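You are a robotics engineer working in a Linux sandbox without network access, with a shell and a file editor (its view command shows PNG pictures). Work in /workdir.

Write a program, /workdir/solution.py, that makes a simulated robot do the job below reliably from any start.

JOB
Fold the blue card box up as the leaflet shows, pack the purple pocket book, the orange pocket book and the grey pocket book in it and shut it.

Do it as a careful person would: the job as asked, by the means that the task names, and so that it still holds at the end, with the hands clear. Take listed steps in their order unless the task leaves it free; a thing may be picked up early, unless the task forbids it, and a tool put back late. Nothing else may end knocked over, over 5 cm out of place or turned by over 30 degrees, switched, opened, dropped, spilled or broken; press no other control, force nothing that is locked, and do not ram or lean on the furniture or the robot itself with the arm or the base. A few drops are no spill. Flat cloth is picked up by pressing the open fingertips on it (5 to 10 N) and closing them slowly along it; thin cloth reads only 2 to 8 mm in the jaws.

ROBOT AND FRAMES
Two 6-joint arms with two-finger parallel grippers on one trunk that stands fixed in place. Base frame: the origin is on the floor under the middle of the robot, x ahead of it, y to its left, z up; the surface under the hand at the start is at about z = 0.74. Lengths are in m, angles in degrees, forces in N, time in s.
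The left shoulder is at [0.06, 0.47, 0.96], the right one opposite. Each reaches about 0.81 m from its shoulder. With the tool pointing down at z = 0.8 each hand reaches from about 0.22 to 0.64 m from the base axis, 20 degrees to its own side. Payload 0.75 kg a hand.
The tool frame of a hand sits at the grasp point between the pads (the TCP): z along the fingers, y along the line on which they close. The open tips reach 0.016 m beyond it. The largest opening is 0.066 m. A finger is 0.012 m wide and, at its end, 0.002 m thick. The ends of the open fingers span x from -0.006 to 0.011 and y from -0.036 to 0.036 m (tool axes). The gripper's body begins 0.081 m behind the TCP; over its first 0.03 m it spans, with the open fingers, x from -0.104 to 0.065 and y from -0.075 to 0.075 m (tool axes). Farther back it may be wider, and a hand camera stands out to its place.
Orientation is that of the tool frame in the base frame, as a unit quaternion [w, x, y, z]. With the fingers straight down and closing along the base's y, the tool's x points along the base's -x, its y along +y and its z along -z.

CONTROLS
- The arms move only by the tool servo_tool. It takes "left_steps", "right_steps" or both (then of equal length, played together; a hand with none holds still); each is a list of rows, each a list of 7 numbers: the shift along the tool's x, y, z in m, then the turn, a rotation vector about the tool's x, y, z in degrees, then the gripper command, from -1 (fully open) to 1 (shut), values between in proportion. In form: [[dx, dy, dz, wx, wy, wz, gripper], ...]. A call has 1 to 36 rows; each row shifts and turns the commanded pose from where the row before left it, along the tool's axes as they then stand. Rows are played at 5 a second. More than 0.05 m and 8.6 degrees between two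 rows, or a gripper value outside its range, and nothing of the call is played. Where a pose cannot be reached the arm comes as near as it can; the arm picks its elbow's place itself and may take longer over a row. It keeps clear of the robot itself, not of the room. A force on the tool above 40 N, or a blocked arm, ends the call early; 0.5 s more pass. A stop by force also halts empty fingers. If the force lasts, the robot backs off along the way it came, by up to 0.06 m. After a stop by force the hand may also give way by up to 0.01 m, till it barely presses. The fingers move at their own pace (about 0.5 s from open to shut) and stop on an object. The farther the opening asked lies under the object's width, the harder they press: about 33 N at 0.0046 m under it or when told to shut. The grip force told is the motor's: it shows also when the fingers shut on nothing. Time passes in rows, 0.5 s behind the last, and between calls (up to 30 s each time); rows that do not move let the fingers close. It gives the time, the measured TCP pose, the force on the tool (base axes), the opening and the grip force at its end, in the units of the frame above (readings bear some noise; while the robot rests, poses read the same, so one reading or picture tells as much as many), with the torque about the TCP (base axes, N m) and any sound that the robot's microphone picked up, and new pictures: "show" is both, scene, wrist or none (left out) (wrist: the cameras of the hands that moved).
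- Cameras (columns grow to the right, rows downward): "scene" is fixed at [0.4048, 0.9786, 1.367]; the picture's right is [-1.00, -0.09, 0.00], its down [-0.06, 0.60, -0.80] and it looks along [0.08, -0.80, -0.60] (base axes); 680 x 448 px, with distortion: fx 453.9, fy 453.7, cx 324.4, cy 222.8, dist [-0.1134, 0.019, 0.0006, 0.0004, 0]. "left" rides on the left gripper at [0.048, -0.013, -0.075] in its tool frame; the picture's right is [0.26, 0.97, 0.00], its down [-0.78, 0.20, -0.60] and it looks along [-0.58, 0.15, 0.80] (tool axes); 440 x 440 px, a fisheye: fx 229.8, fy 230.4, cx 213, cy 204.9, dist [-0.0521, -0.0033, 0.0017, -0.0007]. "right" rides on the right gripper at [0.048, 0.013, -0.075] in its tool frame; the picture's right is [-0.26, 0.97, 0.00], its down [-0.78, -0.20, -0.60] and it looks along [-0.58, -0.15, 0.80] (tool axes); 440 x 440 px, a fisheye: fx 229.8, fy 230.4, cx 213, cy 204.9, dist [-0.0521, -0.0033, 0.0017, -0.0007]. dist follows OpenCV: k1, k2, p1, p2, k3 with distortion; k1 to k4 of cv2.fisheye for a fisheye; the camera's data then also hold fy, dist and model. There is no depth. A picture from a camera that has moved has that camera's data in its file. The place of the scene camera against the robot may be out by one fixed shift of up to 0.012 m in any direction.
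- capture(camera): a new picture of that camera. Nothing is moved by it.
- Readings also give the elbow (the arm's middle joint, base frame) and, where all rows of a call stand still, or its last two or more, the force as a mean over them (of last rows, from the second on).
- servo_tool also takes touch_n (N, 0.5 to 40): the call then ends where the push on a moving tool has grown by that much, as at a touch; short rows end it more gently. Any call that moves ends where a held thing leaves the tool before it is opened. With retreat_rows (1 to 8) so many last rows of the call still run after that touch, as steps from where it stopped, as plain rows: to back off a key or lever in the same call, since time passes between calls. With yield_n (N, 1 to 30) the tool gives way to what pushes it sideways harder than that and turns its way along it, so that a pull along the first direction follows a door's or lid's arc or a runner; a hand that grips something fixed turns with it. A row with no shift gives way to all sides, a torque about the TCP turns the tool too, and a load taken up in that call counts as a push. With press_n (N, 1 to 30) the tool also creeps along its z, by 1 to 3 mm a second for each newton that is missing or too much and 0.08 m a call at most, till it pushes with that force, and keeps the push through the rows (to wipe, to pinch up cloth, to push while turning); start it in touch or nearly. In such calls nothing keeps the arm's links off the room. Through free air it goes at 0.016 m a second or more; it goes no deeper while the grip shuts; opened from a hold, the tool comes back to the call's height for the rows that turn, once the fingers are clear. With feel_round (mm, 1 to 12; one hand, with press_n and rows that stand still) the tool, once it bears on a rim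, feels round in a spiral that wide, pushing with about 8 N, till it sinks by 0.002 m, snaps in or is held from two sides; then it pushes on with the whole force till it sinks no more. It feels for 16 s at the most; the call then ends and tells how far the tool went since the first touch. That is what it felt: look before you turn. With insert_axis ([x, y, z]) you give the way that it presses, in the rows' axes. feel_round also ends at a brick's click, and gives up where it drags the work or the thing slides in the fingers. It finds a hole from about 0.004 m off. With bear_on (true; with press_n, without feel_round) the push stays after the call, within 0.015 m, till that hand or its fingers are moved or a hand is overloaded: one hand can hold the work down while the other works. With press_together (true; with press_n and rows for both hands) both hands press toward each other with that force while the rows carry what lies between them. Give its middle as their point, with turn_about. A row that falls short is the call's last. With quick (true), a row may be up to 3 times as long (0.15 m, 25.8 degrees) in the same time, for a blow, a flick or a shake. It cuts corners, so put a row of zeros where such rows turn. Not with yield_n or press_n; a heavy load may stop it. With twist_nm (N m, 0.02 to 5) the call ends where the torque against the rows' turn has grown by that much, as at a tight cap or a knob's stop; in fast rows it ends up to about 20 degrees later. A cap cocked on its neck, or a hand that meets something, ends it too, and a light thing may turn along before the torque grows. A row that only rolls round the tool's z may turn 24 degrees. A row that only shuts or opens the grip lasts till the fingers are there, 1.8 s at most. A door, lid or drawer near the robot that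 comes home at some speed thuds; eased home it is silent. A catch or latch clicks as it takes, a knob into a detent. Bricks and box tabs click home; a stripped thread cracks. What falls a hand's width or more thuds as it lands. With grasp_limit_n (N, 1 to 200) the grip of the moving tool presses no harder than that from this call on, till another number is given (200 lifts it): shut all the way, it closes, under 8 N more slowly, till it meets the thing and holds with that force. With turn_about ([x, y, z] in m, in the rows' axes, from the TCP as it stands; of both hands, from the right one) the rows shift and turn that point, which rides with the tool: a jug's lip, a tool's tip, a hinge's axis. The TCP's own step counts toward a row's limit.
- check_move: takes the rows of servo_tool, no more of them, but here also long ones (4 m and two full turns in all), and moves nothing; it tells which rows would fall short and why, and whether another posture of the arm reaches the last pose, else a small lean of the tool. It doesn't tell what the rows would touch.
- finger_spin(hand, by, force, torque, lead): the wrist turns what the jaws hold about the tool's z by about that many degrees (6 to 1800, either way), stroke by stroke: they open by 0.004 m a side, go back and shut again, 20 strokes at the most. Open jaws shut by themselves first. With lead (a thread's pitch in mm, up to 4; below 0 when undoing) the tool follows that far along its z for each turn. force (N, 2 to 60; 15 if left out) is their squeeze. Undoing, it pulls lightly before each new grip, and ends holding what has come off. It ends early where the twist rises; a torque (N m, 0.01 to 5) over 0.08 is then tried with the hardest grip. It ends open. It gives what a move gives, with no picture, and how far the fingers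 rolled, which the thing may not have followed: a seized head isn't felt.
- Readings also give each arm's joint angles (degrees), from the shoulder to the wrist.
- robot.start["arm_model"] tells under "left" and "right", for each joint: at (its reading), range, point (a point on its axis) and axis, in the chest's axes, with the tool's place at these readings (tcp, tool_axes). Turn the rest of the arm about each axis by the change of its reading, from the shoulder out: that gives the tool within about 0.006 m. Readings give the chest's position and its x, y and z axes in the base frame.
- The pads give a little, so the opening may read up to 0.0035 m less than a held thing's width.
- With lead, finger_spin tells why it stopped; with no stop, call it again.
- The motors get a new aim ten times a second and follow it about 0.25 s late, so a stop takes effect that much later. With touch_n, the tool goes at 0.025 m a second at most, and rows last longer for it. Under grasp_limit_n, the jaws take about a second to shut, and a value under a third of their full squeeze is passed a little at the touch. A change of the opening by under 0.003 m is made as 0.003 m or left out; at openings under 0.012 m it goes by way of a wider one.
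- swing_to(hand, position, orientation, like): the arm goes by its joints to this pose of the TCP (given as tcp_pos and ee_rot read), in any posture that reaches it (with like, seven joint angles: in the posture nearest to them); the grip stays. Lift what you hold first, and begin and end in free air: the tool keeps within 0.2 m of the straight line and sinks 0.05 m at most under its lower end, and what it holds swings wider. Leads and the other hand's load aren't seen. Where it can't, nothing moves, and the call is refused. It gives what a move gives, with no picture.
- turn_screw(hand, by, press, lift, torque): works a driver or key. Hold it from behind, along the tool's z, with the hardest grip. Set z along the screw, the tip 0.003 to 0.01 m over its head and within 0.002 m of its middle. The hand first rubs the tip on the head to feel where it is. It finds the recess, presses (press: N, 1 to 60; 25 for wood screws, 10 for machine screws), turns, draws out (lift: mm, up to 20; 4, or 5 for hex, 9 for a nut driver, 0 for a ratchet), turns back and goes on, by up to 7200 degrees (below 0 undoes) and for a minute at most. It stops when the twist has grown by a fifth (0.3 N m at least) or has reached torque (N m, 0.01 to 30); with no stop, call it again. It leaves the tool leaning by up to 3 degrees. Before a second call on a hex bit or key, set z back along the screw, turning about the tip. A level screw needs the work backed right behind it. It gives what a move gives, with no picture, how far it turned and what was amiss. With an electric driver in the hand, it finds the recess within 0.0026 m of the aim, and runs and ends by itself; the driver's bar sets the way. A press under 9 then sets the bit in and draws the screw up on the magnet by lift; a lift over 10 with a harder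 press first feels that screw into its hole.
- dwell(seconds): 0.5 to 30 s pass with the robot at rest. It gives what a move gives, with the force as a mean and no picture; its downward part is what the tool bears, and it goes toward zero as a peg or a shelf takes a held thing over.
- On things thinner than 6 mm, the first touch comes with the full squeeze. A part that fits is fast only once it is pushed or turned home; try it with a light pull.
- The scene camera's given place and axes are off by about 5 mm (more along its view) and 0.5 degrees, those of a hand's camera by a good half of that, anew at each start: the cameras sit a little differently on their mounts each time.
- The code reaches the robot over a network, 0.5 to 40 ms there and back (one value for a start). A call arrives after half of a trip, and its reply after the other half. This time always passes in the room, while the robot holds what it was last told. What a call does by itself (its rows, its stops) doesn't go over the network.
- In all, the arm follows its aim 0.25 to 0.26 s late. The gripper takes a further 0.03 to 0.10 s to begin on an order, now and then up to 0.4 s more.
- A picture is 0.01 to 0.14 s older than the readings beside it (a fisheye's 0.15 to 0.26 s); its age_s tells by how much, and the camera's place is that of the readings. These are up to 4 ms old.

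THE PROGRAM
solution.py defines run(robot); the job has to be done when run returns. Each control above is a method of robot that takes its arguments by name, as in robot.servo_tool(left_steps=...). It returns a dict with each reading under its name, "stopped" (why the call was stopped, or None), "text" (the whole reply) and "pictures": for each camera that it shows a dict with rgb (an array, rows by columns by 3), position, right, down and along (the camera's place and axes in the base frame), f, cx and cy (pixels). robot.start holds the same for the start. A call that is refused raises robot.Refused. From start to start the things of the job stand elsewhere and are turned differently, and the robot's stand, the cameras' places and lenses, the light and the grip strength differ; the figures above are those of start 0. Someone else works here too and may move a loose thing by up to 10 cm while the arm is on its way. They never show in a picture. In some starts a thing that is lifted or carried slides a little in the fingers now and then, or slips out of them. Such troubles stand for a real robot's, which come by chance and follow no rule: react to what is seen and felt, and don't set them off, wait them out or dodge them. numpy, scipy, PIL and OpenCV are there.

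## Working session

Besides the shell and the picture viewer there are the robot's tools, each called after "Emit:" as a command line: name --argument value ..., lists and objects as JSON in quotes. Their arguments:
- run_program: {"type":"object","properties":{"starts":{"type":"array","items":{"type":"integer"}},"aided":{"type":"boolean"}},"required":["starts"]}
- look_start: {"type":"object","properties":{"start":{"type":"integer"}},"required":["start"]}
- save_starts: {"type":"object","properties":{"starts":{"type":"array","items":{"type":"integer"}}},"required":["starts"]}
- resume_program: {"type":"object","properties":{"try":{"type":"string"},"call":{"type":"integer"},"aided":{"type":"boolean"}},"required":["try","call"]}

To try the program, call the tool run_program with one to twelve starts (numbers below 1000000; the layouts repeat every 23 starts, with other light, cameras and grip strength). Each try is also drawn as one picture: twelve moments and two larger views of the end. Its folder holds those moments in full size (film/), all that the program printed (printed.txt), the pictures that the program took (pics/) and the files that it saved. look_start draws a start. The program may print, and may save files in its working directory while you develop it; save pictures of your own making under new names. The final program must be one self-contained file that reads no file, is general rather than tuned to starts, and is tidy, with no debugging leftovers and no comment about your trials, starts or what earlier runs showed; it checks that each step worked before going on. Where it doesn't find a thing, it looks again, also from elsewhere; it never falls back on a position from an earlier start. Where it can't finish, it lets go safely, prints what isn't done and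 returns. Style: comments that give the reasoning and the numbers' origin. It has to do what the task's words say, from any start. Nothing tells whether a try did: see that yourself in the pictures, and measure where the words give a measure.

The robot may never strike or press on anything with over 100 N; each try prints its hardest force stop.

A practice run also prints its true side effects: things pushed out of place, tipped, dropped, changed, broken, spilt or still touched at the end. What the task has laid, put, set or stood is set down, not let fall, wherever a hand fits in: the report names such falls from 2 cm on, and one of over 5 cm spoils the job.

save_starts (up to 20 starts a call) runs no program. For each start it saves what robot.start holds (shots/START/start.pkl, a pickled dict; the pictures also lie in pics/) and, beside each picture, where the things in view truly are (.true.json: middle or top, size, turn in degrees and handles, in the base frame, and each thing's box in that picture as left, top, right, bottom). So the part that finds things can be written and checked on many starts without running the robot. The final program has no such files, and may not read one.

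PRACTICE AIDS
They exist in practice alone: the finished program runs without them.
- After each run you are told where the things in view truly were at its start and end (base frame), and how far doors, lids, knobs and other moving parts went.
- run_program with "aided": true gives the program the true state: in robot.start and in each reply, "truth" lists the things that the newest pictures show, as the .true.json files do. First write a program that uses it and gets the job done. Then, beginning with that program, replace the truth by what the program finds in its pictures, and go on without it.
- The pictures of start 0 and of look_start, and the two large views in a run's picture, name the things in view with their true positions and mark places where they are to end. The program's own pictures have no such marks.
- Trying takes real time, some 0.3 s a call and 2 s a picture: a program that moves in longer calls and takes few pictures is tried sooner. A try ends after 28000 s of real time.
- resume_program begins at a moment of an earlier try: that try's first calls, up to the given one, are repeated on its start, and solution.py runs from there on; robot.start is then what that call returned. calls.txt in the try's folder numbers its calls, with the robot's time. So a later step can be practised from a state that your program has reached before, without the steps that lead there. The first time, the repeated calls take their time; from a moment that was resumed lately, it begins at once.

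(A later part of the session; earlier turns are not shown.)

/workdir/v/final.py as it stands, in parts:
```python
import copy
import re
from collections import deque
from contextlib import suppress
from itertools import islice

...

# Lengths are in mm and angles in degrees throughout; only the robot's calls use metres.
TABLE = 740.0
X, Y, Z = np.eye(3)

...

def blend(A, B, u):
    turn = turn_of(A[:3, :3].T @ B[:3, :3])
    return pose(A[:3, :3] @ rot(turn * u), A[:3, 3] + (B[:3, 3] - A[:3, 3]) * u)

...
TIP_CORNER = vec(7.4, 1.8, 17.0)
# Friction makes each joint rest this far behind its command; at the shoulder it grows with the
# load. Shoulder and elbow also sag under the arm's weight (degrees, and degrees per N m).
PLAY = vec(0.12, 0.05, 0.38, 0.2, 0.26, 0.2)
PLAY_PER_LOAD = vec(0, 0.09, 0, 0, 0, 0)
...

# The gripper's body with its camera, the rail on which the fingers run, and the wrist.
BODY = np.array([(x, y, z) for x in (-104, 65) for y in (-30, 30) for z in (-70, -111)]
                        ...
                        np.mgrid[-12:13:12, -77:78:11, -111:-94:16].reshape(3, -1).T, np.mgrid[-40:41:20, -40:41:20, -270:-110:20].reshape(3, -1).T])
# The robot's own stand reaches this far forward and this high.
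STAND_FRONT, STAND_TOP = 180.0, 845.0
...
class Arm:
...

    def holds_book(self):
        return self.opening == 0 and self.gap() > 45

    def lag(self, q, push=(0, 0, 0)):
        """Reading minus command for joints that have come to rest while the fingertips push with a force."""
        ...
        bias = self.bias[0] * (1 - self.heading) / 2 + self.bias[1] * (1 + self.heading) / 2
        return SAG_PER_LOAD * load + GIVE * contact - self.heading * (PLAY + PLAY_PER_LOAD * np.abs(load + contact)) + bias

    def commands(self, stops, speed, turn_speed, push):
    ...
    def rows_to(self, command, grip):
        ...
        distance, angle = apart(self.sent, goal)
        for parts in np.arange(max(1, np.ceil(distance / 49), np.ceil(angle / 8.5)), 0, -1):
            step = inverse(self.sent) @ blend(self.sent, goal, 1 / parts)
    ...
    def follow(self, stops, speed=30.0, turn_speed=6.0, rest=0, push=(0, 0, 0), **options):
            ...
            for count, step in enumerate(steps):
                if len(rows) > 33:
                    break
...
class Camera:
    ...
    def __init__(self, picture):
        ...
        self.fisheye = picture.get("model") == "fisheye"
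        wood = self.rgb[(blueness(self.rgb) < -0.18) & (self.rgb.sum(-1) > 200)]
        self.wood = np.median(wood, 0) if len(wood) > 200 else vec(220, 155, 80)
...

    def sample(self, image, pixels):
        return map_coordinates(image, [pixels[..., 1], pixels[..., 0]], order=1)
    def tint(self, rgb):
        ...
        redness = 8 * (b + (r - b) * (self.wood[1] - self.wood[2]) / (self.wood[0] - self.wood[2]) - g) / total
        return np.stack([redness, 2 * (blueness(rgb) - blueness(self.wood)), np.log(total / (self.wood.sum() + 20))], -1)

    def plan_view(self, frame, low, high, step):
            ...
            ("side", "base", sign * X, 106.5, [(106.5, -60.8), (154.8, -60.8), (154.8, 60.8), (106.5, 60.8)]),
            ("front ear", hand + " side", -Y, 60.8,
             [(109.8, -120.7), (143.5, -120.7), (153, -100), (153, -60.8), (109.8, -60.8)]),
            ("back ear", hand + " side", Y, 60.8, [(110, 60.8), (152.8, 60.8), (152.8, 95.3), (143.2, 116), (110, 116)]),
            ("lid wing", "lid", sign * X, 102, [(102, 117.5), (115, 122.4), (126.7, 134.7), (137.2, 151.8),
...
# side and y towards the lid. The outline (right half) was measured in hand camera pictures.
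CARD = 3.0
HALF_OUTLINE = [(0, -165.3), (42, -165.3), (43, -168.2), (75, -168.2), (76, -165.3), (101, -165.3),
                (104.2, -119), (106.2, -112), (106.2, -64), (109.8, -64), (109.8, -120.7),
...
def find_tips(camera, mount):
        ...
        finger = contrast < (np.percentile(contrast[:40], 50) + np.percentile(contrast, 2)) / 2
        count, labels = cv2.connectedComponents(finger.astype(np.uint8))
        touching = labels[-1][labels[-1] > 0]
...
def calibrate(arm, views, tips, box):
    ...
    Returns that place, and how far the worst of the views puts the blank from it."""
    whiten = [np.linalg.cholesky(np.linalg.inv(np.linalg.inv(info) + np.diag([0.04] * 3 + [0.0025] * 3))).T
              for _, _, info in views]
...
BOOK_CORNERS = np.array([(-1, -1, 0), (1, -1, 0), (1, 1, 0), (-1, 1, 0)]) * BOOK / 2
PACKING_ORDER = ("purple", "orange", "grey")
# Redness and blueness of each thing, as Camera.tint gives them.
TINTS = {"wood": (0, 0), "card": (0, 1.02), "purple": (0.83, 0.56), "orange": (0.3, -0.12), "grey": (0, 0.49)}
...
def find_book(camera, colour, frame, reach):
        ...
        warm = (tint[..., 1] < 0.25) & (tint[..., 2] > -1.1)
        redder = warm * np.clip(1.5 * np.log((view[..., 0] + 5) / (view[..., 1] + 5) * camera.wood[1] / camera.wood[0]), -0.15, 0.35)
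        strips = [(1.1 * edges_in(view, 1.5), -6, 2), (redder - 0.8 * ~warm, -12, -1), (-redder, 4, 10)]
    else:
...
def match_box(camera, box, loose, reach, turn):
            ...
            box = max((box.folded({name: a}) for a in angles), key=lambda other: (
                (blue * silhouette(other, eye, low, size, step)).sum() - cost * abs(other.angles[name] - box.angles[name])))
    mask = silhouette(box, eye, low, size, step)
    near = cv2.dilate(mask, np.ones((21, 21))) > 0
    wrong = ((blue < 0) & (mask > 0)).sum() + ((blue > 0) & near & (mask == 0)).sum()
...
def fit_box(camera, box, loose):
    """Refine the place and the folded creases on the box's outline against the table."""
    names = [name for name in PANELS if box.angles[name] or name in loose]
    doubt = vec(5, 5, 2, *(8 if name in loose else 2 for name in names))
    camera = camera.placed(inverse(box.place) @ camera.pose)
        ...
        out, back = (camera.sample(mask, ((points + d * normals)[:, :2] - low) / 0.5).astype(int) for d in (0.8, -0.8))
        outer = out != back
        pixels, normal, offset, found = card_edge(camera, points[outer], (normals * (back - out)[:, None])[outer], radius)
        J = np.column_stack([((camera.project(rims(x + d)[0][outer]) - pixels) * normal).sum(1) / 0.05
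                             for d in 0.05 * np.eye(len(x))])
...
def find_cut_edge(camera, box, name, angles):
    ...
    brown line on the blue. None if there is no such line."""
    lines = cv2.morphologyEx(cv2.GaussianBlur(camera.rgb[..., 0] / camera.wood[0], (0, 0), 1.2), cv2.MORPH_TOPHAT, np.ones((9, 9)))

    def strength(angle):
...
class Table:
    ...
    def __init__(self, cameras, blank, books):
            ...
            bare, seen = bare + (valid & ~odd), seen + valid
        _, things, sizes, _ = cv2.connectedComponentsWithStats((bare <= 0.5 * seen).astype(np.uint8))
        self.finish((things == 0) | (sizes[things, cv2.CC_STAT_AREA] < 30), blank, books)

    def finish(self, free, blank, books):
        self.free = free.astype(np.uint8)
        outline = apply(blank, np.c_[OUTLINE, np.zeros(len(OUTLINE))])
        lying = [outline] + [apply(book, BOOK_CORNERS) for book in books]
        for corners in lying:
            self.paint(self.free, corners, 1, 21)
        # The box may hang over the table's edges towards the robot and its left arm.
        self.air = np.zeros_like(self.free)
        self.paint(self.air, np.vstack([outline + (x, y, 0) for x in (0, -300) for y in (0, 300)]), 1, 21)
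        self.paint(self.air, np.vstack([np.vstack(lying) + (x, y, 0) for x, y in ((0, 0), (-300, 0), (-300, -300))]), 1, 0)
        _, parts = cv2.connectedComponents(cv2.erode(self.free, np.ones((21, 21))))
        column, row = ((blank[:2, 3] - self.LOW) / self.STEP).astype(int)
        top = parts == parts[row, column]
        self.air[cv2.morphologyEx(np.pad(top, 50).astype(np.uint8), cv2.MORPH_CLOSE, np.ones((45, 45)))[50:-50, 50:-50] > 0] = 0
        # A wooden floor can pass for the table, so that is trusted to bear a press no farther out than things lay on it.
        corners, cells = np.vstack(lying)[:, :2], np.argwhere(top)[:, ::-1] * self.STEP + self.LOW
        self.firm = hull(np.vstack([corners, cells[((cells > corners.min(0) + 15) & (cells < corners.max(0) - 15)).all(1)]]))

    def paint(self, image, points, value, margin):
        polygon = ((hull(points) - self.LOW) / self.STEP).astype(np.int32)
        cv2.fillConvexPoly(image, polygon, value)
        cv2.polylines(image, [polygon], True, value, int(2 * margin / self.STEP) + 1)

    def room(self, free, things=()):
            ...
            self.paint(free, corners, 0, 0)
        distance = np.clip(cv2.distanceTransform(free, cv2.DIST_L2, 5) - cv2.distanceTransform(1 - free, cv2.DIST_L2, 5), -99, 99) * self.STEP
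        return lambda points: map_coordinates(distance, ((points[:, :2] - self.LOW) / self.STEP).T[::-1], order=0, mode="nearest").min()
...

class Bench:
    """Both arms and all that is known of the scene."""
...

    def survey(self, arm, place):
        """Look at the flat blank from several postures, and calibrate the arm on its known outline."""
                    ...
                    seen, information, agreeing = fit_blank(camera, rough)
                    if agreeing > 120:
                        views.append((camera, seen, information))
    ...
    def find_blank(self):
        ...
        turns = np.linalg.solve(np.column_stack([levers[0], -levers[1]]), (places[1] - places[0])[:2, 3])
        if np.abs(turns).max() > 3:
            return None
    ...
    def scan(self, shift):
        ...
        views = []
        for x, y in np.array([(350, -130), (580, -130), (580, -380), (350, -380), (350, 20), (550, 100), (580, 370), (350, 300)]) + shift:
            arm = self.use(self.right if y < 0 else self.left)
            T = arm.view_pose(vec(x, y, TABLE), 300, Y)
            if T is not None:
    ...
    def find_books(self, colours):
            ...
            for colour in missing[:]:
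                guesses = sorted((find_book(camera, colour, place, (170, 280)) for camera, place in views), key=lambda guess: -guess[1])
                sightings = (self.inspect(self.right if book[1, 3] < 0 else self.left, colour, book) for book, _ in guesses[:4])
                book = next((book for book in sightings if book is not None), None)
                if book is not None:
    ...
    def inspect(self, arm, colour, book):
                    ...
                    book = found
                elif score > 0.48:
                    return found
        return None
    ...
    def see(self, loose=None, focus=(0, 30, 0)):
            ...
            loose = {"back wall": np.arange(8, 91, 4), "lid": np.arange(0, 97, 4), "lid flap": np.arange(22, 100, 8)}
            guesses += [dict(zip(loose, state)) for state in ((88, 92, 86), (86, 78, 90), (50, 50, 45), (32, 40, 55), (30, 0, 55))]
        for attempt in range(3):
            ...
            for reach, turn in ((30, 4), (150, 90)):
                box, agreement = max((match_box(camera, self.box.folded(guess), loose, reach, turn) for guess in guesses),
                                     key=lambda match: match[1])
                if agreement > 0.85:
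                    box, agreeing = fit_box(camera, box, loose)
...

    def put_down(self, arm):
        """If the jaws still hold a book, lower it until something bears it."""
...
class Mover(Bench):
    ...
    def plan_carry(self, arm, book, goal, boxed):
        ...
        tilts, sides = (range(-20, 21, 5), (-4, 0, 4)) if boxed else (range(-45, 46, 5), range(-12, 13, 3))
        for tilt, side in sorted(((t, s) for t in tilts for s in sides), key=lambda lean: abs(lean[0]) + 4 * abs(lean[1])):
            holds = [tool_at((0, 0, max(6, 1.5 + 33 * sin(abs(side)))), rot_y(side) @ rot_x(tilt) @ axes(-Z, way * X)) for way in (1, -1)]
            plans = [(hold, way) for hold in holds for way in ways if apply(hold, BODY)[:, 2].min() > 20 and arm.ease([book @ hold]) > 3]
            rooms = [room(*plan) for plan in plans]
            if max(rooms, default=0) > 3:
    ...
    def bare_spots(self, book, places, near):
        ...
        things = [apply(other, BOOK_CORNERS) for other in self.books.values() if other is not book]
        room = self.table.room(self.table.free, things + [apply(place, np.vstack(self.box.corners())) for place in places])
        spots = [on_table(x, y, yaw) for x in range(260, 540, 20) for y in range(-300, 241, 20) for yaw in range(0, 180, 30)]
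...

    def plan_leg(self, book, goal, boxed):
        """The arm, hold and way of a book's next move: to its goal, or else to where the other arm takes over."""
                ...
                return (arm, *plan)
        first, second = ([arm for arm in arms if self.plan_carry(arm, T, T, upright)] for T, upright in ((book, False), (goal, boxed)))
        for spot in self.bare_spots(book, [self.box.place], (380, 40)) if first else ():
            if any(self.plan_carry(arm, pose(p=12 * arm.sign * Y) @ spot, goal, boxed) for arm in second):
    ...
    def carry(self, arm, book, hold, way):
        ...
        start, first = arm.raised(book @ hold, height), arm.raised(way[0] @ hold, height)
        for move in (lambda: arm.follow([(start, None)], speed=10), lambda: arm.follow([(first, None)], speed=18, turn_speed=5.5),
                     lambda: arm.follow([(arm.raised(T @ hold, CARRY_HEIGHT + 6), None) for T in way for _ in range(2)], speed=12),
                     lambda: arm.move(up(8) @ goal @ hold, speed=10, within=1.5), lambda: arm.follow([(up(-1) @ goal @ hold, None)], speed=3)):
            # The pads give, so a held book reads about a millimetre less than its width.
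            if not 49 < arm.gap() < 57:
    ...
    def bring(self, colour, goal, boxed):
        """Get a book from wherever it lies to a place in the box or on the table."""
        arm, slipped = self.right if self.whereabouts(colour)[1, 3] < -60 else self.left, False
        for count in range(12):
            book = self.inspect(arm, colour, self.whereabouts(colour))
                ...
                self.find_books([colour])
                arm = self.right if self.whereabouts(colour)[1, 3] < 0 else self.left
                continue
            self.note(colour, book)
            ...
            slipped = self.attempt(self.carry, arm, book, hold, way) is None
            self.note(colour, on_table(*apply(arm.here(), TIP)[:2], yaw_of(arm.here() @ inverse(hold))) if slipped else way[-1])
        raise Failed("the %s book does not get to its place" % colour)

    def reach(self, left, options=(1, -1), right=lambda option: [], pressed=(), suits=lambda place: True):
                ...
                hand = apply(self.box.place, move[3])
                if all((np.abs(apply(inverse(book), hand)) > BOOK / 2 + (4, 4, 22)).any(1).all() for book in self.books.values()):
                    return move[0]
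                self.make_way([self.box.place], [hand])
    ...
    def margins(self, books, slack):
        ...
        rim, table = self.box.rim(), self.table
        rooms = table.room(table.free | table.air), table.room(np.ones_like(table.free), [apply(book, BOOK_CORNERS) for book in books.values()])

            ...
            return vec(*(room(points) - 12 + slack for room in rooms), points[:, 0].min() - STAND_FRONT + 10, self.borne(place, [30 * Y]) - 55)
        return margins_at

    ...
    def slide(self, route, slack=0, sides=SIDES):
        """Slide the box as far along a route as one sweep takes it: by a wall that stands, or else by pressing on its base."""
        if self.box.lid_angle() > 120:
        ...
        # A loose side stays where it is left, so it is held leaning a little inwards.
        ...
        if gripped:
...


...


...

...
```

```bash
cd /workdir && cp v/final.py v/final_before.py && cp v/mock.txt v/mock_before.txt && cat > e2.py <<'E'
from ed import *
# ---- 10
sub(10,'import copy\n','''"""Fold a flat card blank into a box, pack three pocket books in it and shut its lid.

The steps follow the leaflet: raise the two sides, turn their four ears in, roll the front wall over
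the ears until its tabs click into the base, lay the books in, fold the lid's wings and flap, and
tuck the lid in.

The arms' readings are off by several degrees, so each arm first calibrates itself and its camera on
the outline of the flat blank. From then on a model of the box (its place and the angle of each
crease) is fitted to a new picture after every move, and a move is repeated until the picture, the
jaws' opening or a click shows that it worked. Card springs back, so each crease is bent well beyond
its angle and held there. The left hand does the folding; the right one holds the box still and
passes on books that lie out of the left one's reach.

Lengths are in mm, angles in degrees and forces in N throughout; only the robot's calls use metres.
"""
import copy
''')
sub(10,'''# Lengths are in mm and angles in degrees throughout; only the robot's calls use metres.
TABLE = 740.0
''','''TABLE = 740.0    # the height of its top, from the robot's description
''')
sub(10,'''def blend(A, B, u):
''','''def blend(A, B, u):
    """The pose at the share u of the way from A to B."""
''')
# ---- 20
sub(20,'''# Friction makes each joint rest this far behind its command; at the shoulder it grows with the
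# load. Shoulder and elbow also sag under the arm's weight (degrees, and degrees per N m).
''','''# Friction makes each joint rest some way behind its command, at the shoulder the more so under load.
# The joints also sag under the arm's weight and give way to a push at the fingertips. These figures
# (degrees, and degrees per N m) are the measured differences between commands and readings.
''')
cut(20,"# The gripper's body with its camera","# The robot's own stand",'''def filled(grid):
    return grid.reshape(len(grid), -1).T


# The gripper's body with its camera, the rail on which the fingers run, and the wrist, from the
# robot's description: first their corners, then points all through them.
BODY = np.array([(x, y, z) for x in (-104, 65) for y in (-30, 30) for z in (-70, -111)]
                + [(x, y, -95) for x in (-12, 12) for y in (-77, 77)]
                + [(x, y, -230) for x in (-40, 40) for y in (-40, 40)])
HAND_POINTS = np.vstack([finger(-1, WIDE), finger(1, WIDE), BODY])
HAND_SOLID = np.vstack([finger(-1, 0), finger(1, 0),
                        filled(np.mgrid[-104:66:13, -24:25:12, -111:-69:13.6]),
                        filled(np.mgrid[-12:13:12, -77:78:11, -111:-94:16]),
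                        filled(np.mgrid[-40:41:20, -40:41:20, -270:-110:20])])
''')
sub(20,'''        return SAG_PER_LOAD * load + GIVE * contact - self.heading * (PLAY + PLAY_PER_LOAD * np.abs(load + contact)) + bias
''','''        friction = self.heading * (PLAY + PLAY_PER_LOAD * np.abs(load + contact))
        return SAG_PER_LOAD * load + GIVE * contact - friction + bias
''')
sub(20,'''    def holds_book(self):
''','''    def holds_book(self):
        """Only a book keeps jaws that were told to shut this far apart."""
''')
sub(20,'''        for parts in np.arange(''','''        # A row may go 50 mm and 8.6 degrees at most.
        for parts in np.arange(''')
sub(20,'''                if len(rows) > 33:''','''                # A call takes 36 rows, and a step may need up to three.
                if len(rows) > 33:''')
# ---- 30
sub(30,'''        wood = self.rgb[(''','''        # The table fills much of any picture, so its colour tells the light and the camera's cast.
        wood = self.rgb[(''')
sub(30,'''    def sample(self, image, pixels):''','''    @staticmethod
    def sample(image, pixels):''')
sub(30,'''        return np.stack([redness, 2 * (blueness(rgb) - blueness(self.wood)), np.log(total / (self.wood.sum() + 20))], -1)
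''','''        brightness = np.log(total / (self.wood.sum() + 20))
        return np.stack([redness, 2 * (blueness(rgb) - blueness(self.wood)), brightness], -1)
''')
# ---- 35
sub(35,'''Y, 60.8, [(110, 60.8),''','''Y, 60.8,
             [(110, 60.8),''')
# ---- 40
sub(40,'''CARD = 3.0
''','''CARD = 3.0    # the card's thickness
''')
sub(40,'count, labels =','_, labels =')
sub(40,'''    whiten = [''','''    # However many edge points it has, no view is trusted to better than 0.2 mm and 0.05 degrees.
    whiten = [''')
# ---- 45
sub(45,'''        redder = warm * np.clip(1.5 * np.log((view[..., 0] + 5) / (view[..., 1] + 5) * camera.wood[1] / camera.wood[0]), -0.15, 0.35)
''','''        red_to_green = (view[..., 0] + 5) / (view[..., 1] + 5) * camera.wood[1] / camera.wood[0]
        redder = warm * np.clip(1.5 * np.log(red_to_green), -0.15, 0.35)
''')
sub(45,"# Redness and blueness of each thing, as Camera.tint gives them.","# Redness and blueness of each thing, as Camera.tint gives them in the hand cameras' pictures.")
# ---- 50
sub(50,'''                (blue * silhouette(other, eye, low, size, step)).sum() - cost * abs(other.angles[name] - box.angles[name])))
''','''                (blue * silhouette(other, eye, low, size, step)).sum()
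                - cost * abs(other.angles[name] - box.angles[name])))
''')
sub(50,'''        outer = out != back
        pixels, normal, offset, found = card_edge(camera, points[outer], (normals * (back - out)[:, None])[outer], radius)
''','''        outer, outwards = out != back, normals * (back - out)[:, None]
        pixels, normal, offset, found = card_edge(camera, points[outer], outwards[outer], radius)
''')
sub(50,'''    """Refine the place and the folded creases on the box's outline against the table."""''','''    """Refine the place and the folded creases on the box's outline against the table.

    Also returns the number of edge points that agree with the result."""''')
sub(50,'''    doubt = vec(5, 5, 2,''','''    # How far the rough match may be out: about two of its steps.
    doubt = vec(5, 5, 2,''')
sub(50,'''    lines = cv2.morphologyEx(cv2.GaussianBlur(camera.rgb[..., 0] / camera.wood[0], (0, 0), 1.2), cv2.MORPH_TOPHAT, np.ones((9, 9)))
''','''    red = cv2.GaussianBlur(camera.rgb[..., 0] / camera.wood[0], (0, 0), 1.2)
    lines = cv2.morphologyEx(red, cv2.MORPH_TOPHAT, np.ones((9, 9)))
''')
cut(50,"        _, things, sizes, _ =","    def paint(",'''        _, things, sizes, _ = cv2.connectedComponentsWithStats((bare <= 0.5 * seen).astype(np.uint8))
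        # Specks of under 30 cells are half the size of the smallest block.
        self.lay_out((things == 0) | (sizes[things, cv2.CC_STAT_AREA] < 30), blank, books)

    def lay_out(self, free, blank, books):
        """Mark where the table is `free` but for the job's own things, the `air` beside it, and its `firm` part."""
        self.free = free.astype(np.uint8)
        outline = apply(blank, np.c_[OUTLINE, np.zeros(len(OUTLINE))])
        lying = [outline] + [apply(book, BOOK_CORNERS) for book in books]
        for thing in lying:
            self.paint(self.free, thing, 1, 21)
        # The box may hang over the table's edges towards the robot and its left arm.
        self.air, corners = np.zeros_like(self.free), np.vstack(lying)[:, :2]
        self.paint(self.air, np.vstack([outline + (x, y, 0) for x in (0, -300) for y in (0, 300)]), 1, 21)
        self.paint(self.air, np.vstack([corners + shift for shift in ((0, 0), (-300, 0), (-300, -300))]), 1, 0)
        _, parts = cv2.connectedComponents(cv2.erode(self.free, np.ones((21, 21))))
        column, row = ((blank[:2, 3] - self.LOW) / self.STEP).astype(int)
        top = parts == parts[row, column]
        whole_top = cv2.morphologyEx(np.pad(top, 50).astype(np.uint8), cv2.MORPH_CLOSE, np.ones((45, 45)))
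        self.air[whole_top[50:-50, 50:-50] > 0] = 0
        # A wooden floor can pass for the table, so only the part among the things on it is trusted to bear a press.
        cells = np.argwhere(top)[:, ::-1] * self.STEP + self.LOW
        among = ((cells > corners.min(0) + 15) & (cells < corners.max(0) - 15)).all(1)
        self.firm = hull(np.vstack([corners, cells[among]]))

''')
cut(50,"        distance = np.clip(cv2.distanceTransform(free",None,'''        inner, outer = (cv2.distanceTransform(mask, cv2.DIST_L2, 5) for mask in (free, 1 - free))
        distance = np.clip(inner - outer, -99, 99) * self.STEP

        def room_at(points):
            cells = (points[:, :2] - self.LOW) / self.STEP
            return map_coordinates(distance, cells.T[::-1], order=0, mode="nearest").min()
        return room_at


''')
# ---- 60
sub(60,'''    def survey(self, arm, place):''','''    @staticmethod
    def survey(arm, place):''')
sub(60,'''                    if agreeing > 120:''','''                    # A fifth of the outline's 600 points is enough to fix the camera's pose.
                    if agreeing > 120:''')
sub(60,'''        if np.abs(turns).max() > 3:''','''        # The shoulders' readings are good to about a degree; much more means that the blank was moved.
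        if np.abs(turns).max() > 3:''')
sub(60,'''class Bench:''','''# Pictures aimed at these places overlap, and cover all of the table that the arms reach.
SCAN_PLACES = np.array([(350, -130), (580, -130), (580, -380), (350, -380),
                        (350, 20), (550, 100), (580, 370), (350, 300)])
# Angles of the back wall, lid and flap: shut, ajar, and three ways in which the lid springs open.
LID_STATES = ((88, 92, 86), (86, 78, 90), (50, 50, 45), (32, 40, 55), (30, 0, 55))


class Bench:''')
cut(60,"        for x, y in np.array([(350, -130)","            arm = self.use(","        for x, y in SCAN_PLACES + shift:\n")
sub(60,'''            arm = self.use(self.right if y < 0 else self.left)
''','''            arm = self.use(self.nearer_arm(y))
''')
sub(60,'''    @staticmethod
    def survey(''','''    def nearer_arm(self, y):
        return self.right if y < 0 else self.left

    @staticmethod
    def survey(''')
cut(60,"                guesses = sorted((find_book","                book = next(",'''                guesses = [find_book(camera, colour, place, (170, 280)) for camera, place in views]
                guesses.sort(key=lambda guess: -guess[1])
                sightings = (self.inspect(self.nearer_arm(book[1, 3]), colour, book) for book, _ in guesses[:4])
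''')
sub(60,'''                elif score > 0.48:
''','''                elif score > BOOK_SEEN:
''')
sub(45,'''PACKING_ORDER =''','''BOOK_SEEN = 0.48    # about halfway between the scores of a book and of the bare table
PACKING_ORDER =''')
sub(60,"for state in ((88, 92, 86), (86, 78, 90), (50, 50, 45), (32, 40, 55), (30, 0, 55))]","for state in LID_STATES]")
cut(60,"                box, agreement = max((match_box","                if agreement <= 0.85",'''                matches = [match_box(camera, self.box.folded(guess), loose, reach, turn) for guess in guesses]
                box, agreement = max(matches, key=lambda match: match[1])
''')
sub(60,'''                if agreement > 0.85:''','''                # Blurred and cut edges leave up to a tenth of the blue unexplained even in a true match.
                if agreement > 0.85:''')
sub(60,'''    def put_down(self, arm):''','''    @staticmethod
    def put_down(arm):''')
# ---- 65
cut(65,"        for tilt, side in sorted(((t, s)","            rooms = [room(*plan)",'''        for tilt, side in sorted(product(tilts, sides), key=lambda lean: abs(lean[0]) + 4 * abs(lean[1])):
            # Leaning sideways lowers one of the open fingertips, which has to stay off the table.
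            height = max(6, 1.5 + WIDE / 2 * sin(abs(side)))
            holds = [tool_at(height * Z, rot_y(side) @ rot_x(tilt) @ axes(-Z, way * X)) for way in (1, -1)]
            holds = [hold for hold in holds if apply(hold, BODY)[:, 2].min() > 20 and arm.ease([book @ hold]) > 3]
            plans = list(product(holds, ways))
''')
sub(10,'import islice','import islice, product')
cut(65,"        room = self.table.room(self.table.free, things + [","    def plan_leg",'''        things += [apply(place, np.vstack(self.box.corners())) for place in places]
        room = self.table.room(self.table.free, things)
        spots = [on_table(*spot) for spot in product(range(260, 540, 20), range(-300, 241, 20), range(0, 180, 30))]
        spots.sort(key=lambda spot: np.linalg.norm(spot[:2, 3] - near))
        # The outline takes in the open fingers.
        outline = np.array([(x, y, 0) for x in (-36, 0, 36) for y in (-41, -14, 14, 41)])
        return (spot for spot in spots if room(apply(spot, outline)) > 18)

    def leaves_room(self, place):
        """Whether the box at a place leaves a bare spot at which one arm can pass a book to the other."""
        things = [apply(book, BOOK_CORNERS) for book in self.books.values()]
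        room = self.table.room(self.table.free, things + [apply(place, np.vstack(self.box.corners()))])
        # A book's corners lie 49 mm from its middle. The left hand has to stand upright there; the right one may lean.
        return any(room(spot[None]) > 66 for spot in filled(np.mgrid[280:500:10, -100:200:10])
                   if np.hypot(*spot - self.left.shoulder[:2]) < 600
                   and np.hypot(*spot - self.right.shoulder[:2]) < 670)

''')
cut(65,"        first, second = ([arm for arm","        for spot in self.bare_spots",'''        first = [arm for arm in arms if self.plan_carry(arm, book, book, False)]
        second = [arm for arm in arms if self.plan_carry(arm, goal, goal, True)]
''')
cut(65,"        for move in (lambda","            # The pads give",'''        onward = [(arm.raised(T @ hold, CARRY_HEIGHT + 6), None) for T in way for _ in range(2)]
        for move in (lambda: arm.follow([(start, None)], speed=10),
                     lambda: arm.follow([(first, None)], speed=18, turn_speed=5.5),
                     lambda: arm.follow(onward, speed=12),
                     lambda: arm.move(up(8) @ goal @ hold, speed=10, within=1.5),
                     lambda: arm.follow([(up(-1) @ goal @ hold, None)], speed=3)):
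''')
sub(65,'''        arm, slipped = self.right if self.whereabouts(colour)[1, 3] < -60 else self.left, False
''','''        arm, slipped = self.nearer_arm(self.whereabouts(colour)[1, 3] + 60), False
''')
sub(65,'''                arm = self.right if self.whereabouts(colour)[1, 3] < 0 else self.left
''','''                arm = self.nearer_arm(self.whereabouts(colour)[1, 3])
''')
cut(65,"            self.note(colour, on_table(*apply(arm.here()",'        raise Failed("the %s book does not','''            under_hand = on_table(*apply(arm.here(), TIP)[:2], yaw_of(arm.here() @ inverse(hold)))
            self.note(colour, under_hand if slipped else way[-1])
''')
cut(65,"                if all((np.abs(apply(inverse(book), hand))","                    return move[0]",'''                offsets = [np.abs(apply(inverse(book), hand)) for book in self.books.values()]
                if all((offset > BOOK / 2 + (4, 4, 22)).any(1).all() for offset in offsets):
''')
cut(65,"        rooms = table.room(table.free | table.air)","        return margins_at",'''        lying = [apply(book, BOOK_CORNERS) for book in books.values()]
        rooms = table.room(table.free | table.air), table.room(np.ones_like(table.free), lying)

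        def margins_at(place):
            points = apply(place, rim)
            # The box's weight centres about 30 mm behind the middle of its base.
            return vec(*(room(points) - 12 + slack for room in rooms),
                       points[:, 0].min() - STAND_FRONT + 10, self.borne(place, [30 * Y]) - 55)
''')
sub(65,'''"""Slide the box as far along a route as one sweep takes it: by a wall that stands, or else by pressing on its base."""''','''"""Slide the box as far along a route as one sweep takes it: by a standing wall, or else by its base."""''')
cut(65,"        walls = [pose(rot_z(90), WALL","        sweep, hold = next(plans",'''        walls = [pose(rot_z(90), WALL_MIDDLE * Y)] * self.locked
        walls += [self.box.crease(side) @ pose(rot_y(0 if self.locked else -5))
                  for side in sides if self.box.angles[side] > 70]
        holds = [wall @ tool_at(22 * Z, rot_x(tilt) @ axes(-Z, way * X))
                 for tilt in (0, -25, 25) for wall in walls for way in (1, -1)]
        gripped = bool(holds)
        holds = holds or [tool_at((0, y, CARD - 0.2), rot_z(spin) @ DOWN) for y in (45, 80) for spin in (0, 180)]
        pivot = pose(p=PIVOT)
        sweeps = [[blend(start @ pivot, goal @ pivot, u) @ inverse(pivot) for u in np.linspace(0, 1, 13)]
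                  for goal in route[:0:-1] if apart(start, goal)[1] < 130]
        # A sweep over more than one step cuts the route's corners, so it is checked anew.
        least = np.minimum(margins(start), 0) - 4
        clear = (sweep for sweep in sweeps if sweep is sweeps[-1] or all((margins(T) > least).all() for T in sweep))
        plans = ((sweep, hold) for sweep in clear for hold in holds
                 if arm.ease(place @ hold for place in (up(70) @ start, *sweep, up(70) @ sweep[-1])) > 0)
''')
# ---- 70
sub(70,'''    """Where a crease springs back to from the angle at which it was held for some seconds."""''','''    """Where a crease springs back to from the angle at which it was held for some seconds.

    This is a straight line through angles measured on this card."""''')
cut(70,"    return [tool_at(point, rot_z(heading)","\n\nclass Stroke",'''    contact = TIP - (0, 2 + 0.42 * back, back)
    return [tool_at(point, rot_z(heading) @ rot_y(lean) @ axes(-Z, -X), contact) for heading in headings]
''')
sub(70,"        self.stand = stand = WIDE - out","        stand = WIDE - out")
sub(70,'''        # The hand is rocked to this tilt.
''','''        self.stand = stand
        # The hand is rocked to this tilt.
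''')
cut(70,"        closed = (stand * sin(goal)","        self.top, self.goal",'''        if goal > top + 90:
            closed = (stand * sin(goal) + 1.5 + 2.3 * cos(goal)) / sin(goal - top)
        else:
            closed = self.span(top, goal)
''')
sub(70,'''    the other takes the panel's far edge and is rocked up over the first."""''','''    the other takes the panel's far edge and is rocked up over the first.

    The small lengths, of 1.3 to 2.5 mm, allow for half the card's thickness and for the fingertips' rounding."""''')
cut(70,"        return self.crease @ tool_at((-self.stand - 1.8","\n    def pinching",'''        spot = (-self.stand - 1.8 - 0.07 * max(tilt, 0), 0, 1.3 + lift)
        return self.crease @ tool_at(spot, rot_y(-tilt) @ axes(-Z, way * X), TIP - Y * way * (opening / 2 + 1.8))
''')
cut(70,'        """The pose with the outer fingertip on',"\n\nclass Folder",'''        """The pose with the outer fingertip on the table beyond a flat panel's edge, the other clear of the card."""
        spot = (self.out + distance, 0, lift - CARD / 2)
        return self.crease @ tool_at(spot, rot_y(5) @ axes(-Z, way * X), TIP + Y * way * WIDE / 2)
''')
sub(70,'''        stroke.crease = stroke.crease @ pose(p=(apply(inverse(stroke.crease), self.fingertips(way))[0] - stroke.out) * X)
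''','''        felt = apply(inverse(stroke.crease), self.fingertips(way))[0]
        stroke.crease = stroke.crease @ pose(p=(felt - stroke.out) * X)
''')
sub(70,'''        return arm.gap() >= 57.5''','''        # Empty jaws would have closed to the 56 mm that they were told.
        return arm.gap() >= 57.5''')
sub(70,'''while the crease sets. Returns the angle reached, or 0 after a slip."""''','''while the crease sets.

        Returns the angle reached, or 0 after a slip."""''')
sub(70,'''            self.play([(stroke.tool(way, stroke.top, opening), opening) for opening in openings], press, rest=1, grasp_limit_n=15)
''','''            stops = [(stroke.tool(way, stroke.top, opening), opening) for opening in openings]
            self.play(stops, press, rest=1, grasp_limit_n=15)
''')
sub(70,'''        stops = [(stroke.tool(way, tilt, min(WIDE, opening + 6)), opening) for opening in np.arange(WIDE, max(12, gap + 3), -6)[::-1]]
''','''        openings = np.arange(WIDE, max(12, gap + 3), -6)[::-1]
        stops = [(stroke.tool(way, tilt, min(WIDE, opening + 6)), opening) for opening in openings]
''')
cut(70,"        for side in sorted(SIDES, key=lambda","            self.mark(side)",'''        shoulder = apply(inverse(self.box.place), self.left.shoulder)
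        for side in sorted(SIDES, key=lambda side: np.linalg.norm(self.box.edge(side) - shoulder)):
            # By rest_angle it takes 150 degrees to stay square; the rest makes up for the arm's give.
            self.fold(side, 163, 89)
''')
cut(70,"            T = box.frame(name) @ tool_at(upward","            # The hand leans so",'''            spot = upward * (137 + lift) + outward * (crease + depth(name) - 17) + Z * CARD / 2
            T = box.frame(name) @ tool_at(spot, axes(-upward, way * Z))
''')
cut(70,"        way = self.reach(lambda w: [tool(w, start, 60)","        self.approach(tool(way, start, 22)",'''        def swing(way, count):
            return [tool(way, start + (goal - start) * u, 0, u ** 0.5) for u in np.linspace(0, 1, count)]

        way = self.reach(lambda w: [tool(w, start, 60), *swing(w, 7)])
''')
sub(70,'''        if 1 < arm.gap() < 4:
            self.play([(tool(way, start + (goal - start) * u, 0, u ** 0.5), None) for u in np.linspace(0, 1, 26)[1:]])
''','''        if arm.holds_card():
            self.play([(T, None) for T in swing(way, 26)[1:]])
''')
sub(20,'''    def lag(self''','''    def holds_card(self):
        """Between the soft pads, one layer of the 3 mm card reads about 2 mm."""
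        return 1 < self.gap() < 4

    def lag(self''')
sub(75,"if not 1 < self.left.gap() < 4:","if not self.left.holds_card():")
sub(70,'''            self.play([(tool(way, goal + (rest_angle(goal) - goal) * u, 0, 1 - u), None) for u in np.linspace(0, 1, 9)[1:]], turn_speed=8.4)
''','''            back = [tool(way, goal + (rest_angle(goal) - goal) * u, 0, 1 - u) for u in np.linspace(0, 1, 9)[1:]]
            self.play([(T, None) for T in back], turn_speed=8.4)
''')
sub(70,'''    def fold_ear(self, name):
''','''    def fold_ear(self, name):
        """Turn an ear in until it is seen to stay about square, which by rest_angle takes 151 degrees."""
''')
cut(70,"            camera = self.see({side: np.arange(70","            if self.box.angles[name] > 10",'''            loose = {side: np.arange(70, 101, 2), name: np.arange(-45, 100, 3)}
            camera = self.see(loose, outward * 70 + PANELS[side][1] * 50)
''')
cut(70,'            self.see({"front wall": np.arange(0, rest_angle(reached','        raise Failed("the front wall does not stay','''            likely = np.arange(0, rest_angle(reached or 95) + 6, 3)
            self.see({"front wall": likely, "wall top": np.arange(0, 121, 3)}, (0, -20, 0))
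''')
sub(70,'''for way in (1, -1) for hold in holds if all(hands_apart''','''for way in (1, -1) for hold in holds
                   if all(hands_apart''')
cut(70,"        way = self.hold(lambda w: [up(80)","        self.approach(up(55)",'''        def poses(way):
            first = pushing(way, start, 7)[0]
            return [up(80) @ first, first, wrapping(way, 53)[0], wrapping(way, 170)[0]]

        way = self.hold(poses, leaning_in((106.5, 25, 49.6), 56, 14, (-25, -8, 10, 30, 50)))
''')
sub(70,'''        """Push the front wall upright with one finger, wrap its top over the ears with the other, and pinch it flat."""''','''        """Push the front wall upright with one finger, wrap its top over the ears with the other, and pinch it flat.

        The wall is 48 mm high; upright, its outer face is at y = -65.5 and the inner wall's crease at y = -57.2."""''')
sub(70,'''        self.play([(tool(way, (-65.5, 39), 42, opening)[0], min(WIDE, opening + 3.5)) for opening in np.linspace(WIDE, 50, 6)], press)
''','''        self.play([(tool(way, (-65.5, 39), 42, opening)[0], min(WIDE, opening + 3.5))
                   for opening in np.linspace(WIDE, 50, 6)], press)
''')
sub(70,'''to pass inside the side walls; the flap is bent further as it is tucked in."""''','''to pass inside the side walls.

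        The flap is only started here, and bent further as it is tucked in."""''')
# ---- 75
sub(75,'''            return [self.across(way, (side * x, 8, z), -23 * side) for x, z in (''','''            return [self.across(way, (side * x, 8, z), -23 * side)
                    for x, z in (''')
sub(75,'''        self.reach(lambda w: [self.across(w, point + 45 * Z) for point in (*WAY_IN, 90 * X, -90 * X)], suits=self.leaves_room)
''','''        points = (*WAY_IN, 90 * X, -90 * X)
        self.reach(lambda w: [self.across(w, point + 45 * Z) for point in points], suits=self.leaves_room)
''')
sub(75,'''        return tool_at(rear + 68 * X, rot_x(lean) @ rot_y(-15) @ axes(-Z, way * Y), TIP + way * vec(5, opening / 2, 0)), opening
''','''        R = rot_x(lean) @ rot_y(-15) @ axes(-Z, way * Y)
        return tool_at(rear + 68 * X, R, TIP + way * vec(5, opening / 2, 0)), opening
''')
sub(75,'''        self.play([self.pushing(way, angle) for angle in np.linspace(start, 138, 24)], -2 * Y, speed=7, grasp_limit_n=200)
''','''        rising = [self.pushing(way, angle) for angle in np.linspace(start, 138, 24)]
        self.play(rising, -2 * Y, speed=7, grasp_limit_n=200)
''')
sub(75,'''        self.play([(T, opening + 3) for T, opening in (self.tucking(way, 88, 138, flap, wider) for wider in (12, 8, 4, 0))], -2 * Y)
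''','''        closing = [self.tucking(way, 88, 138, flap, wider) for wider in (12, 8, 4, 0)]
        self.play([(T, opening + 3) for T, opening in closing], -2 * Y)
''')
sub(75,'''        home = self.fingertips()[2] < 57''','''        # The shut lid is level with the front wall's top, at 51 mm.
        home = self.fingertips()[2] < 57''')
sub(75,'''        down = np.interp(angle, (164, 170)''','''        # The flap's crease is at y = 230 on the blank; on a square flap the fingertips are 34.7 mm apart.
        down = np.interp(angle, (164, 170)''')
E
PYTHONPATH=. python3 e2.py && python3 fin.py v/final.py && awk 'length>120' v/final.py; grep -n "finish" *.py dev/*.py | grep -v "^solution\|^e2"
```

```text
2228 lines; (120, 0) (130, 0) (140, 0) (150, 0)
mock.py:42:    t.finish(t.free,place,r.books.values())
```

```bash
cd /workdir && sed -i 's/t.finish(/t.lay_out(/' mock.py && PYTHONPATH=. python3 -c "
from ed import *
sub(65,'plan_carry(arm, goal, goal, True)','plan_carry(arm, goal, goal, boxed)')" && sh mk_all.sh; diff v/mock.txt v/mock_before.txt && echo same; grep -n "def check_box" -A6 dev/hooks.py | cut -c1-220; grep -h "see " runs/093*/out.txt | head -3
```

```text
1c1
< 0 1265s c13 ove ove ear ove ove cal cal >386,208,-99 loc >388,247,-107 cal cal cal cal pac >343,292,-107 ove ove >345,244,-69 ove fla shu 
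---
> 0 1265s c12 ove ove ear ove ove cal cal >386,208,-99 loc >388,247,-107 cal cal cal cal pac >343,292,-107 ove ove >345,244,-69 ove fla shu 
3c3
< 2 1258s c6 ove ove ear ove ove >397,199,-97 cal loc >402,248,-112 cal cal car cal cal pac >357,308,-112 ove ove >357,250,-67 ove fla >354,214,-74 shu 
---
> 2 1258s c5 ove ove ear ove ove >397,199,-97 cal loc >402,248,-112 cal cal car cal cal pac >357,308,-112 ove ove >357,250,-67 ove fla >354,214,-74 shu 
6c6
< 5 1278s c9 ove ove >377,385,-86 ear >404,348,-56 ove ove cal >378,225,-102 cal loc cal cal car cal pac >303,240,-102 ove ove ove fla >340,162,-64 shu 
---
> 5 1278s c8 ove ove >377,385,-86 ear >404,348,-56 ove ove cal >378,225,-102 cal loc cal cal car cal pac >303,240,-102 ove ove ove fla >340,162,-64 shu 
8c8
< 7 1271s c6 ove ove ear >389,131,-47 ove ove >369,145,-85 loc >380,207,-122 car cal car cal cal pac >320,252,-122 ove ove >311,196,-77 ove fla >341,211,-77 shu 
---
> 7 1271s c5 ove ove ear >389,131,-47 ove ove >369,145,-85 loc >380,207,-122 car cal car cal cal pac >320,252,-122 ove ove >311,196,-77 ove fla >341,211,-77 shu 
10,12c10,12
< 9 1243s c6 ove ove ear >425,228,-70 ove ove >392,207,-100 loc >398,240,-115 cal car cal car cal pac >352,300,-115 ove ove >350,243,-70 ove fla shu 
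< 10 1323s c11 ove ove >534,334,96 >523,317,58 ear >486,347,20 ove ove cal >385,204,-100 loc >388,244,-107 cal car cal cal cal pac >328,274,-107 ove ove >326,235,-77 ove fla shu 
< 11 1317s c8 ove ove >366,339,-100 >369,301,-70 ear >385,276,-47 ove ove cal >365,170,-85 loc >350,230,-85 cal cal cal car cal pac ove >320,275,-85 ove ove fla >337,235,-77 shu 
---
> 9 1243s c5 ove ove ear >425,228,-70 ove ove >392,207,-100 loc >398,240,-115 cal car cal car cal pac >352,300,-115 ove ove >350,243,-70 ove fla shu 
> 10 1323s c10 ove ove >534,334,96 >523,317,58 ear >486,347,20 ove ove cal >385,204,-100 loc >388,244,-107 cal car cal cal cal pac >328,274,-107 ove ove >326,235,-77 ove fla shu 
> 11 1317s c7 ove ove >366,339,-100 >369,301,-70 ear >385,276,-47 ove ove cal >365,170,-85 loc >350,230,-85 cal cal cal car cal pac ove >320,275,-85 ove ove fla >337,235,-77 shu 
14c14
< 13 1287s c9 ove ove ear ove ove cal >373,214,-97 cal loc >375,239,-105 cal cal cal car cal pac >315,254,-105 ove ove ove fla >333,176,-68 shu 
---
> 13 1287s c8 ove ove ear ove ove cal >373,214,-97 cal loc >375,239,-105 cal cal cal car cal pac >315,254,-105 ove ove ove fla >333,176,-68 shu 
19,20c19,20
< 18 1305s c7 ove ove >420,313,-130 >403,277,-100 ear >432,258,-85 ove ove >433,172,-100 cal loc >450,238,-130 cal cal cal cal cal pac >345,268,-130 ove ove >395,309,-175 ove fla >344,218,-78 shu 
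< 19 1284s c6 ove >368,177,-86 ove ear >387,133,-48 ove ove >368,147,-86 loc >375,215,-116 car cal car cal car cal pac >345,290,-116 ove ove >342,233,-71 ove fla shu 
---
> 18 1305s c6 ove ove >420,313,-130 >403,277,-100 ear >432,258,-85 ove ove >433,172,-100 cal loc >450,238,-130 cal cal cal cal cal pac >345,268,-130 ove ove >395,309,-175 ove fla >344,218,-78 shu 
> 19 1284s c5 ove >368,177,-86 ove ear >387,133,-48 ove ove >368,147,-86 loc >375,215,-116 car cal car cal car cal pac >345,290,-116 ove ove >342,233,-71 ove fla shu 
23c23
< 22 1284s c6 ove ove >398,175,-78 ear >420,157,-64 ove ove >398,205,-101 loc >404,238,-116 car cal cal cal car cal pac >329,268,-116 ove ove >323,235,-79 ove fla shu 
---
> 22 1284s c5 ove ove >398,175,-78 ear >420,157,-64 ove ove >398,205,-101 loc >404,238,-116 car cal cal cal car cal pac >329,268,-116 ove ove >323,235,-79 ove fla shu 
#108 see 0.99 147 err [-4.8 -5.7] 0.7  LS=33.1 | box [0.447, 0.243, 0.742] -75 tilt 0
#126 see 0.99 186 err [-4.1 -5.7] 0.6  LS=80.3 LFE=-0.6 LBE=-0.6 | box [0.448, 0.24, 0.741] -75 tilt 0
#143 see 0.99 199 err [-4.6 -5.3] 0.6 lfe+6 lbe+6 LS=93.2 LFE=-37.8 LBE=-37.8 | box [0.451, 0.236, 0.742] -75 tilt 0
```

```bash
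cd /workdir && grep -ho "see [01]\.[0-9]* [0-9]*" runs/09[123]*/out.txt | awk '{print $2}' | sort | uniq -c | tr '\n' ';'; python3 fin.py; cp solution.py v/final_a.py
```

```text
      2 0.92;      5 0.93;      3 0.94;     13 0.95;     36 0.96;     71 0.97;    131 0.98;    838 0.99;      7 1.00;2228 lines; (120, 0) (130, 0) (140, 0) (150, 0)
```

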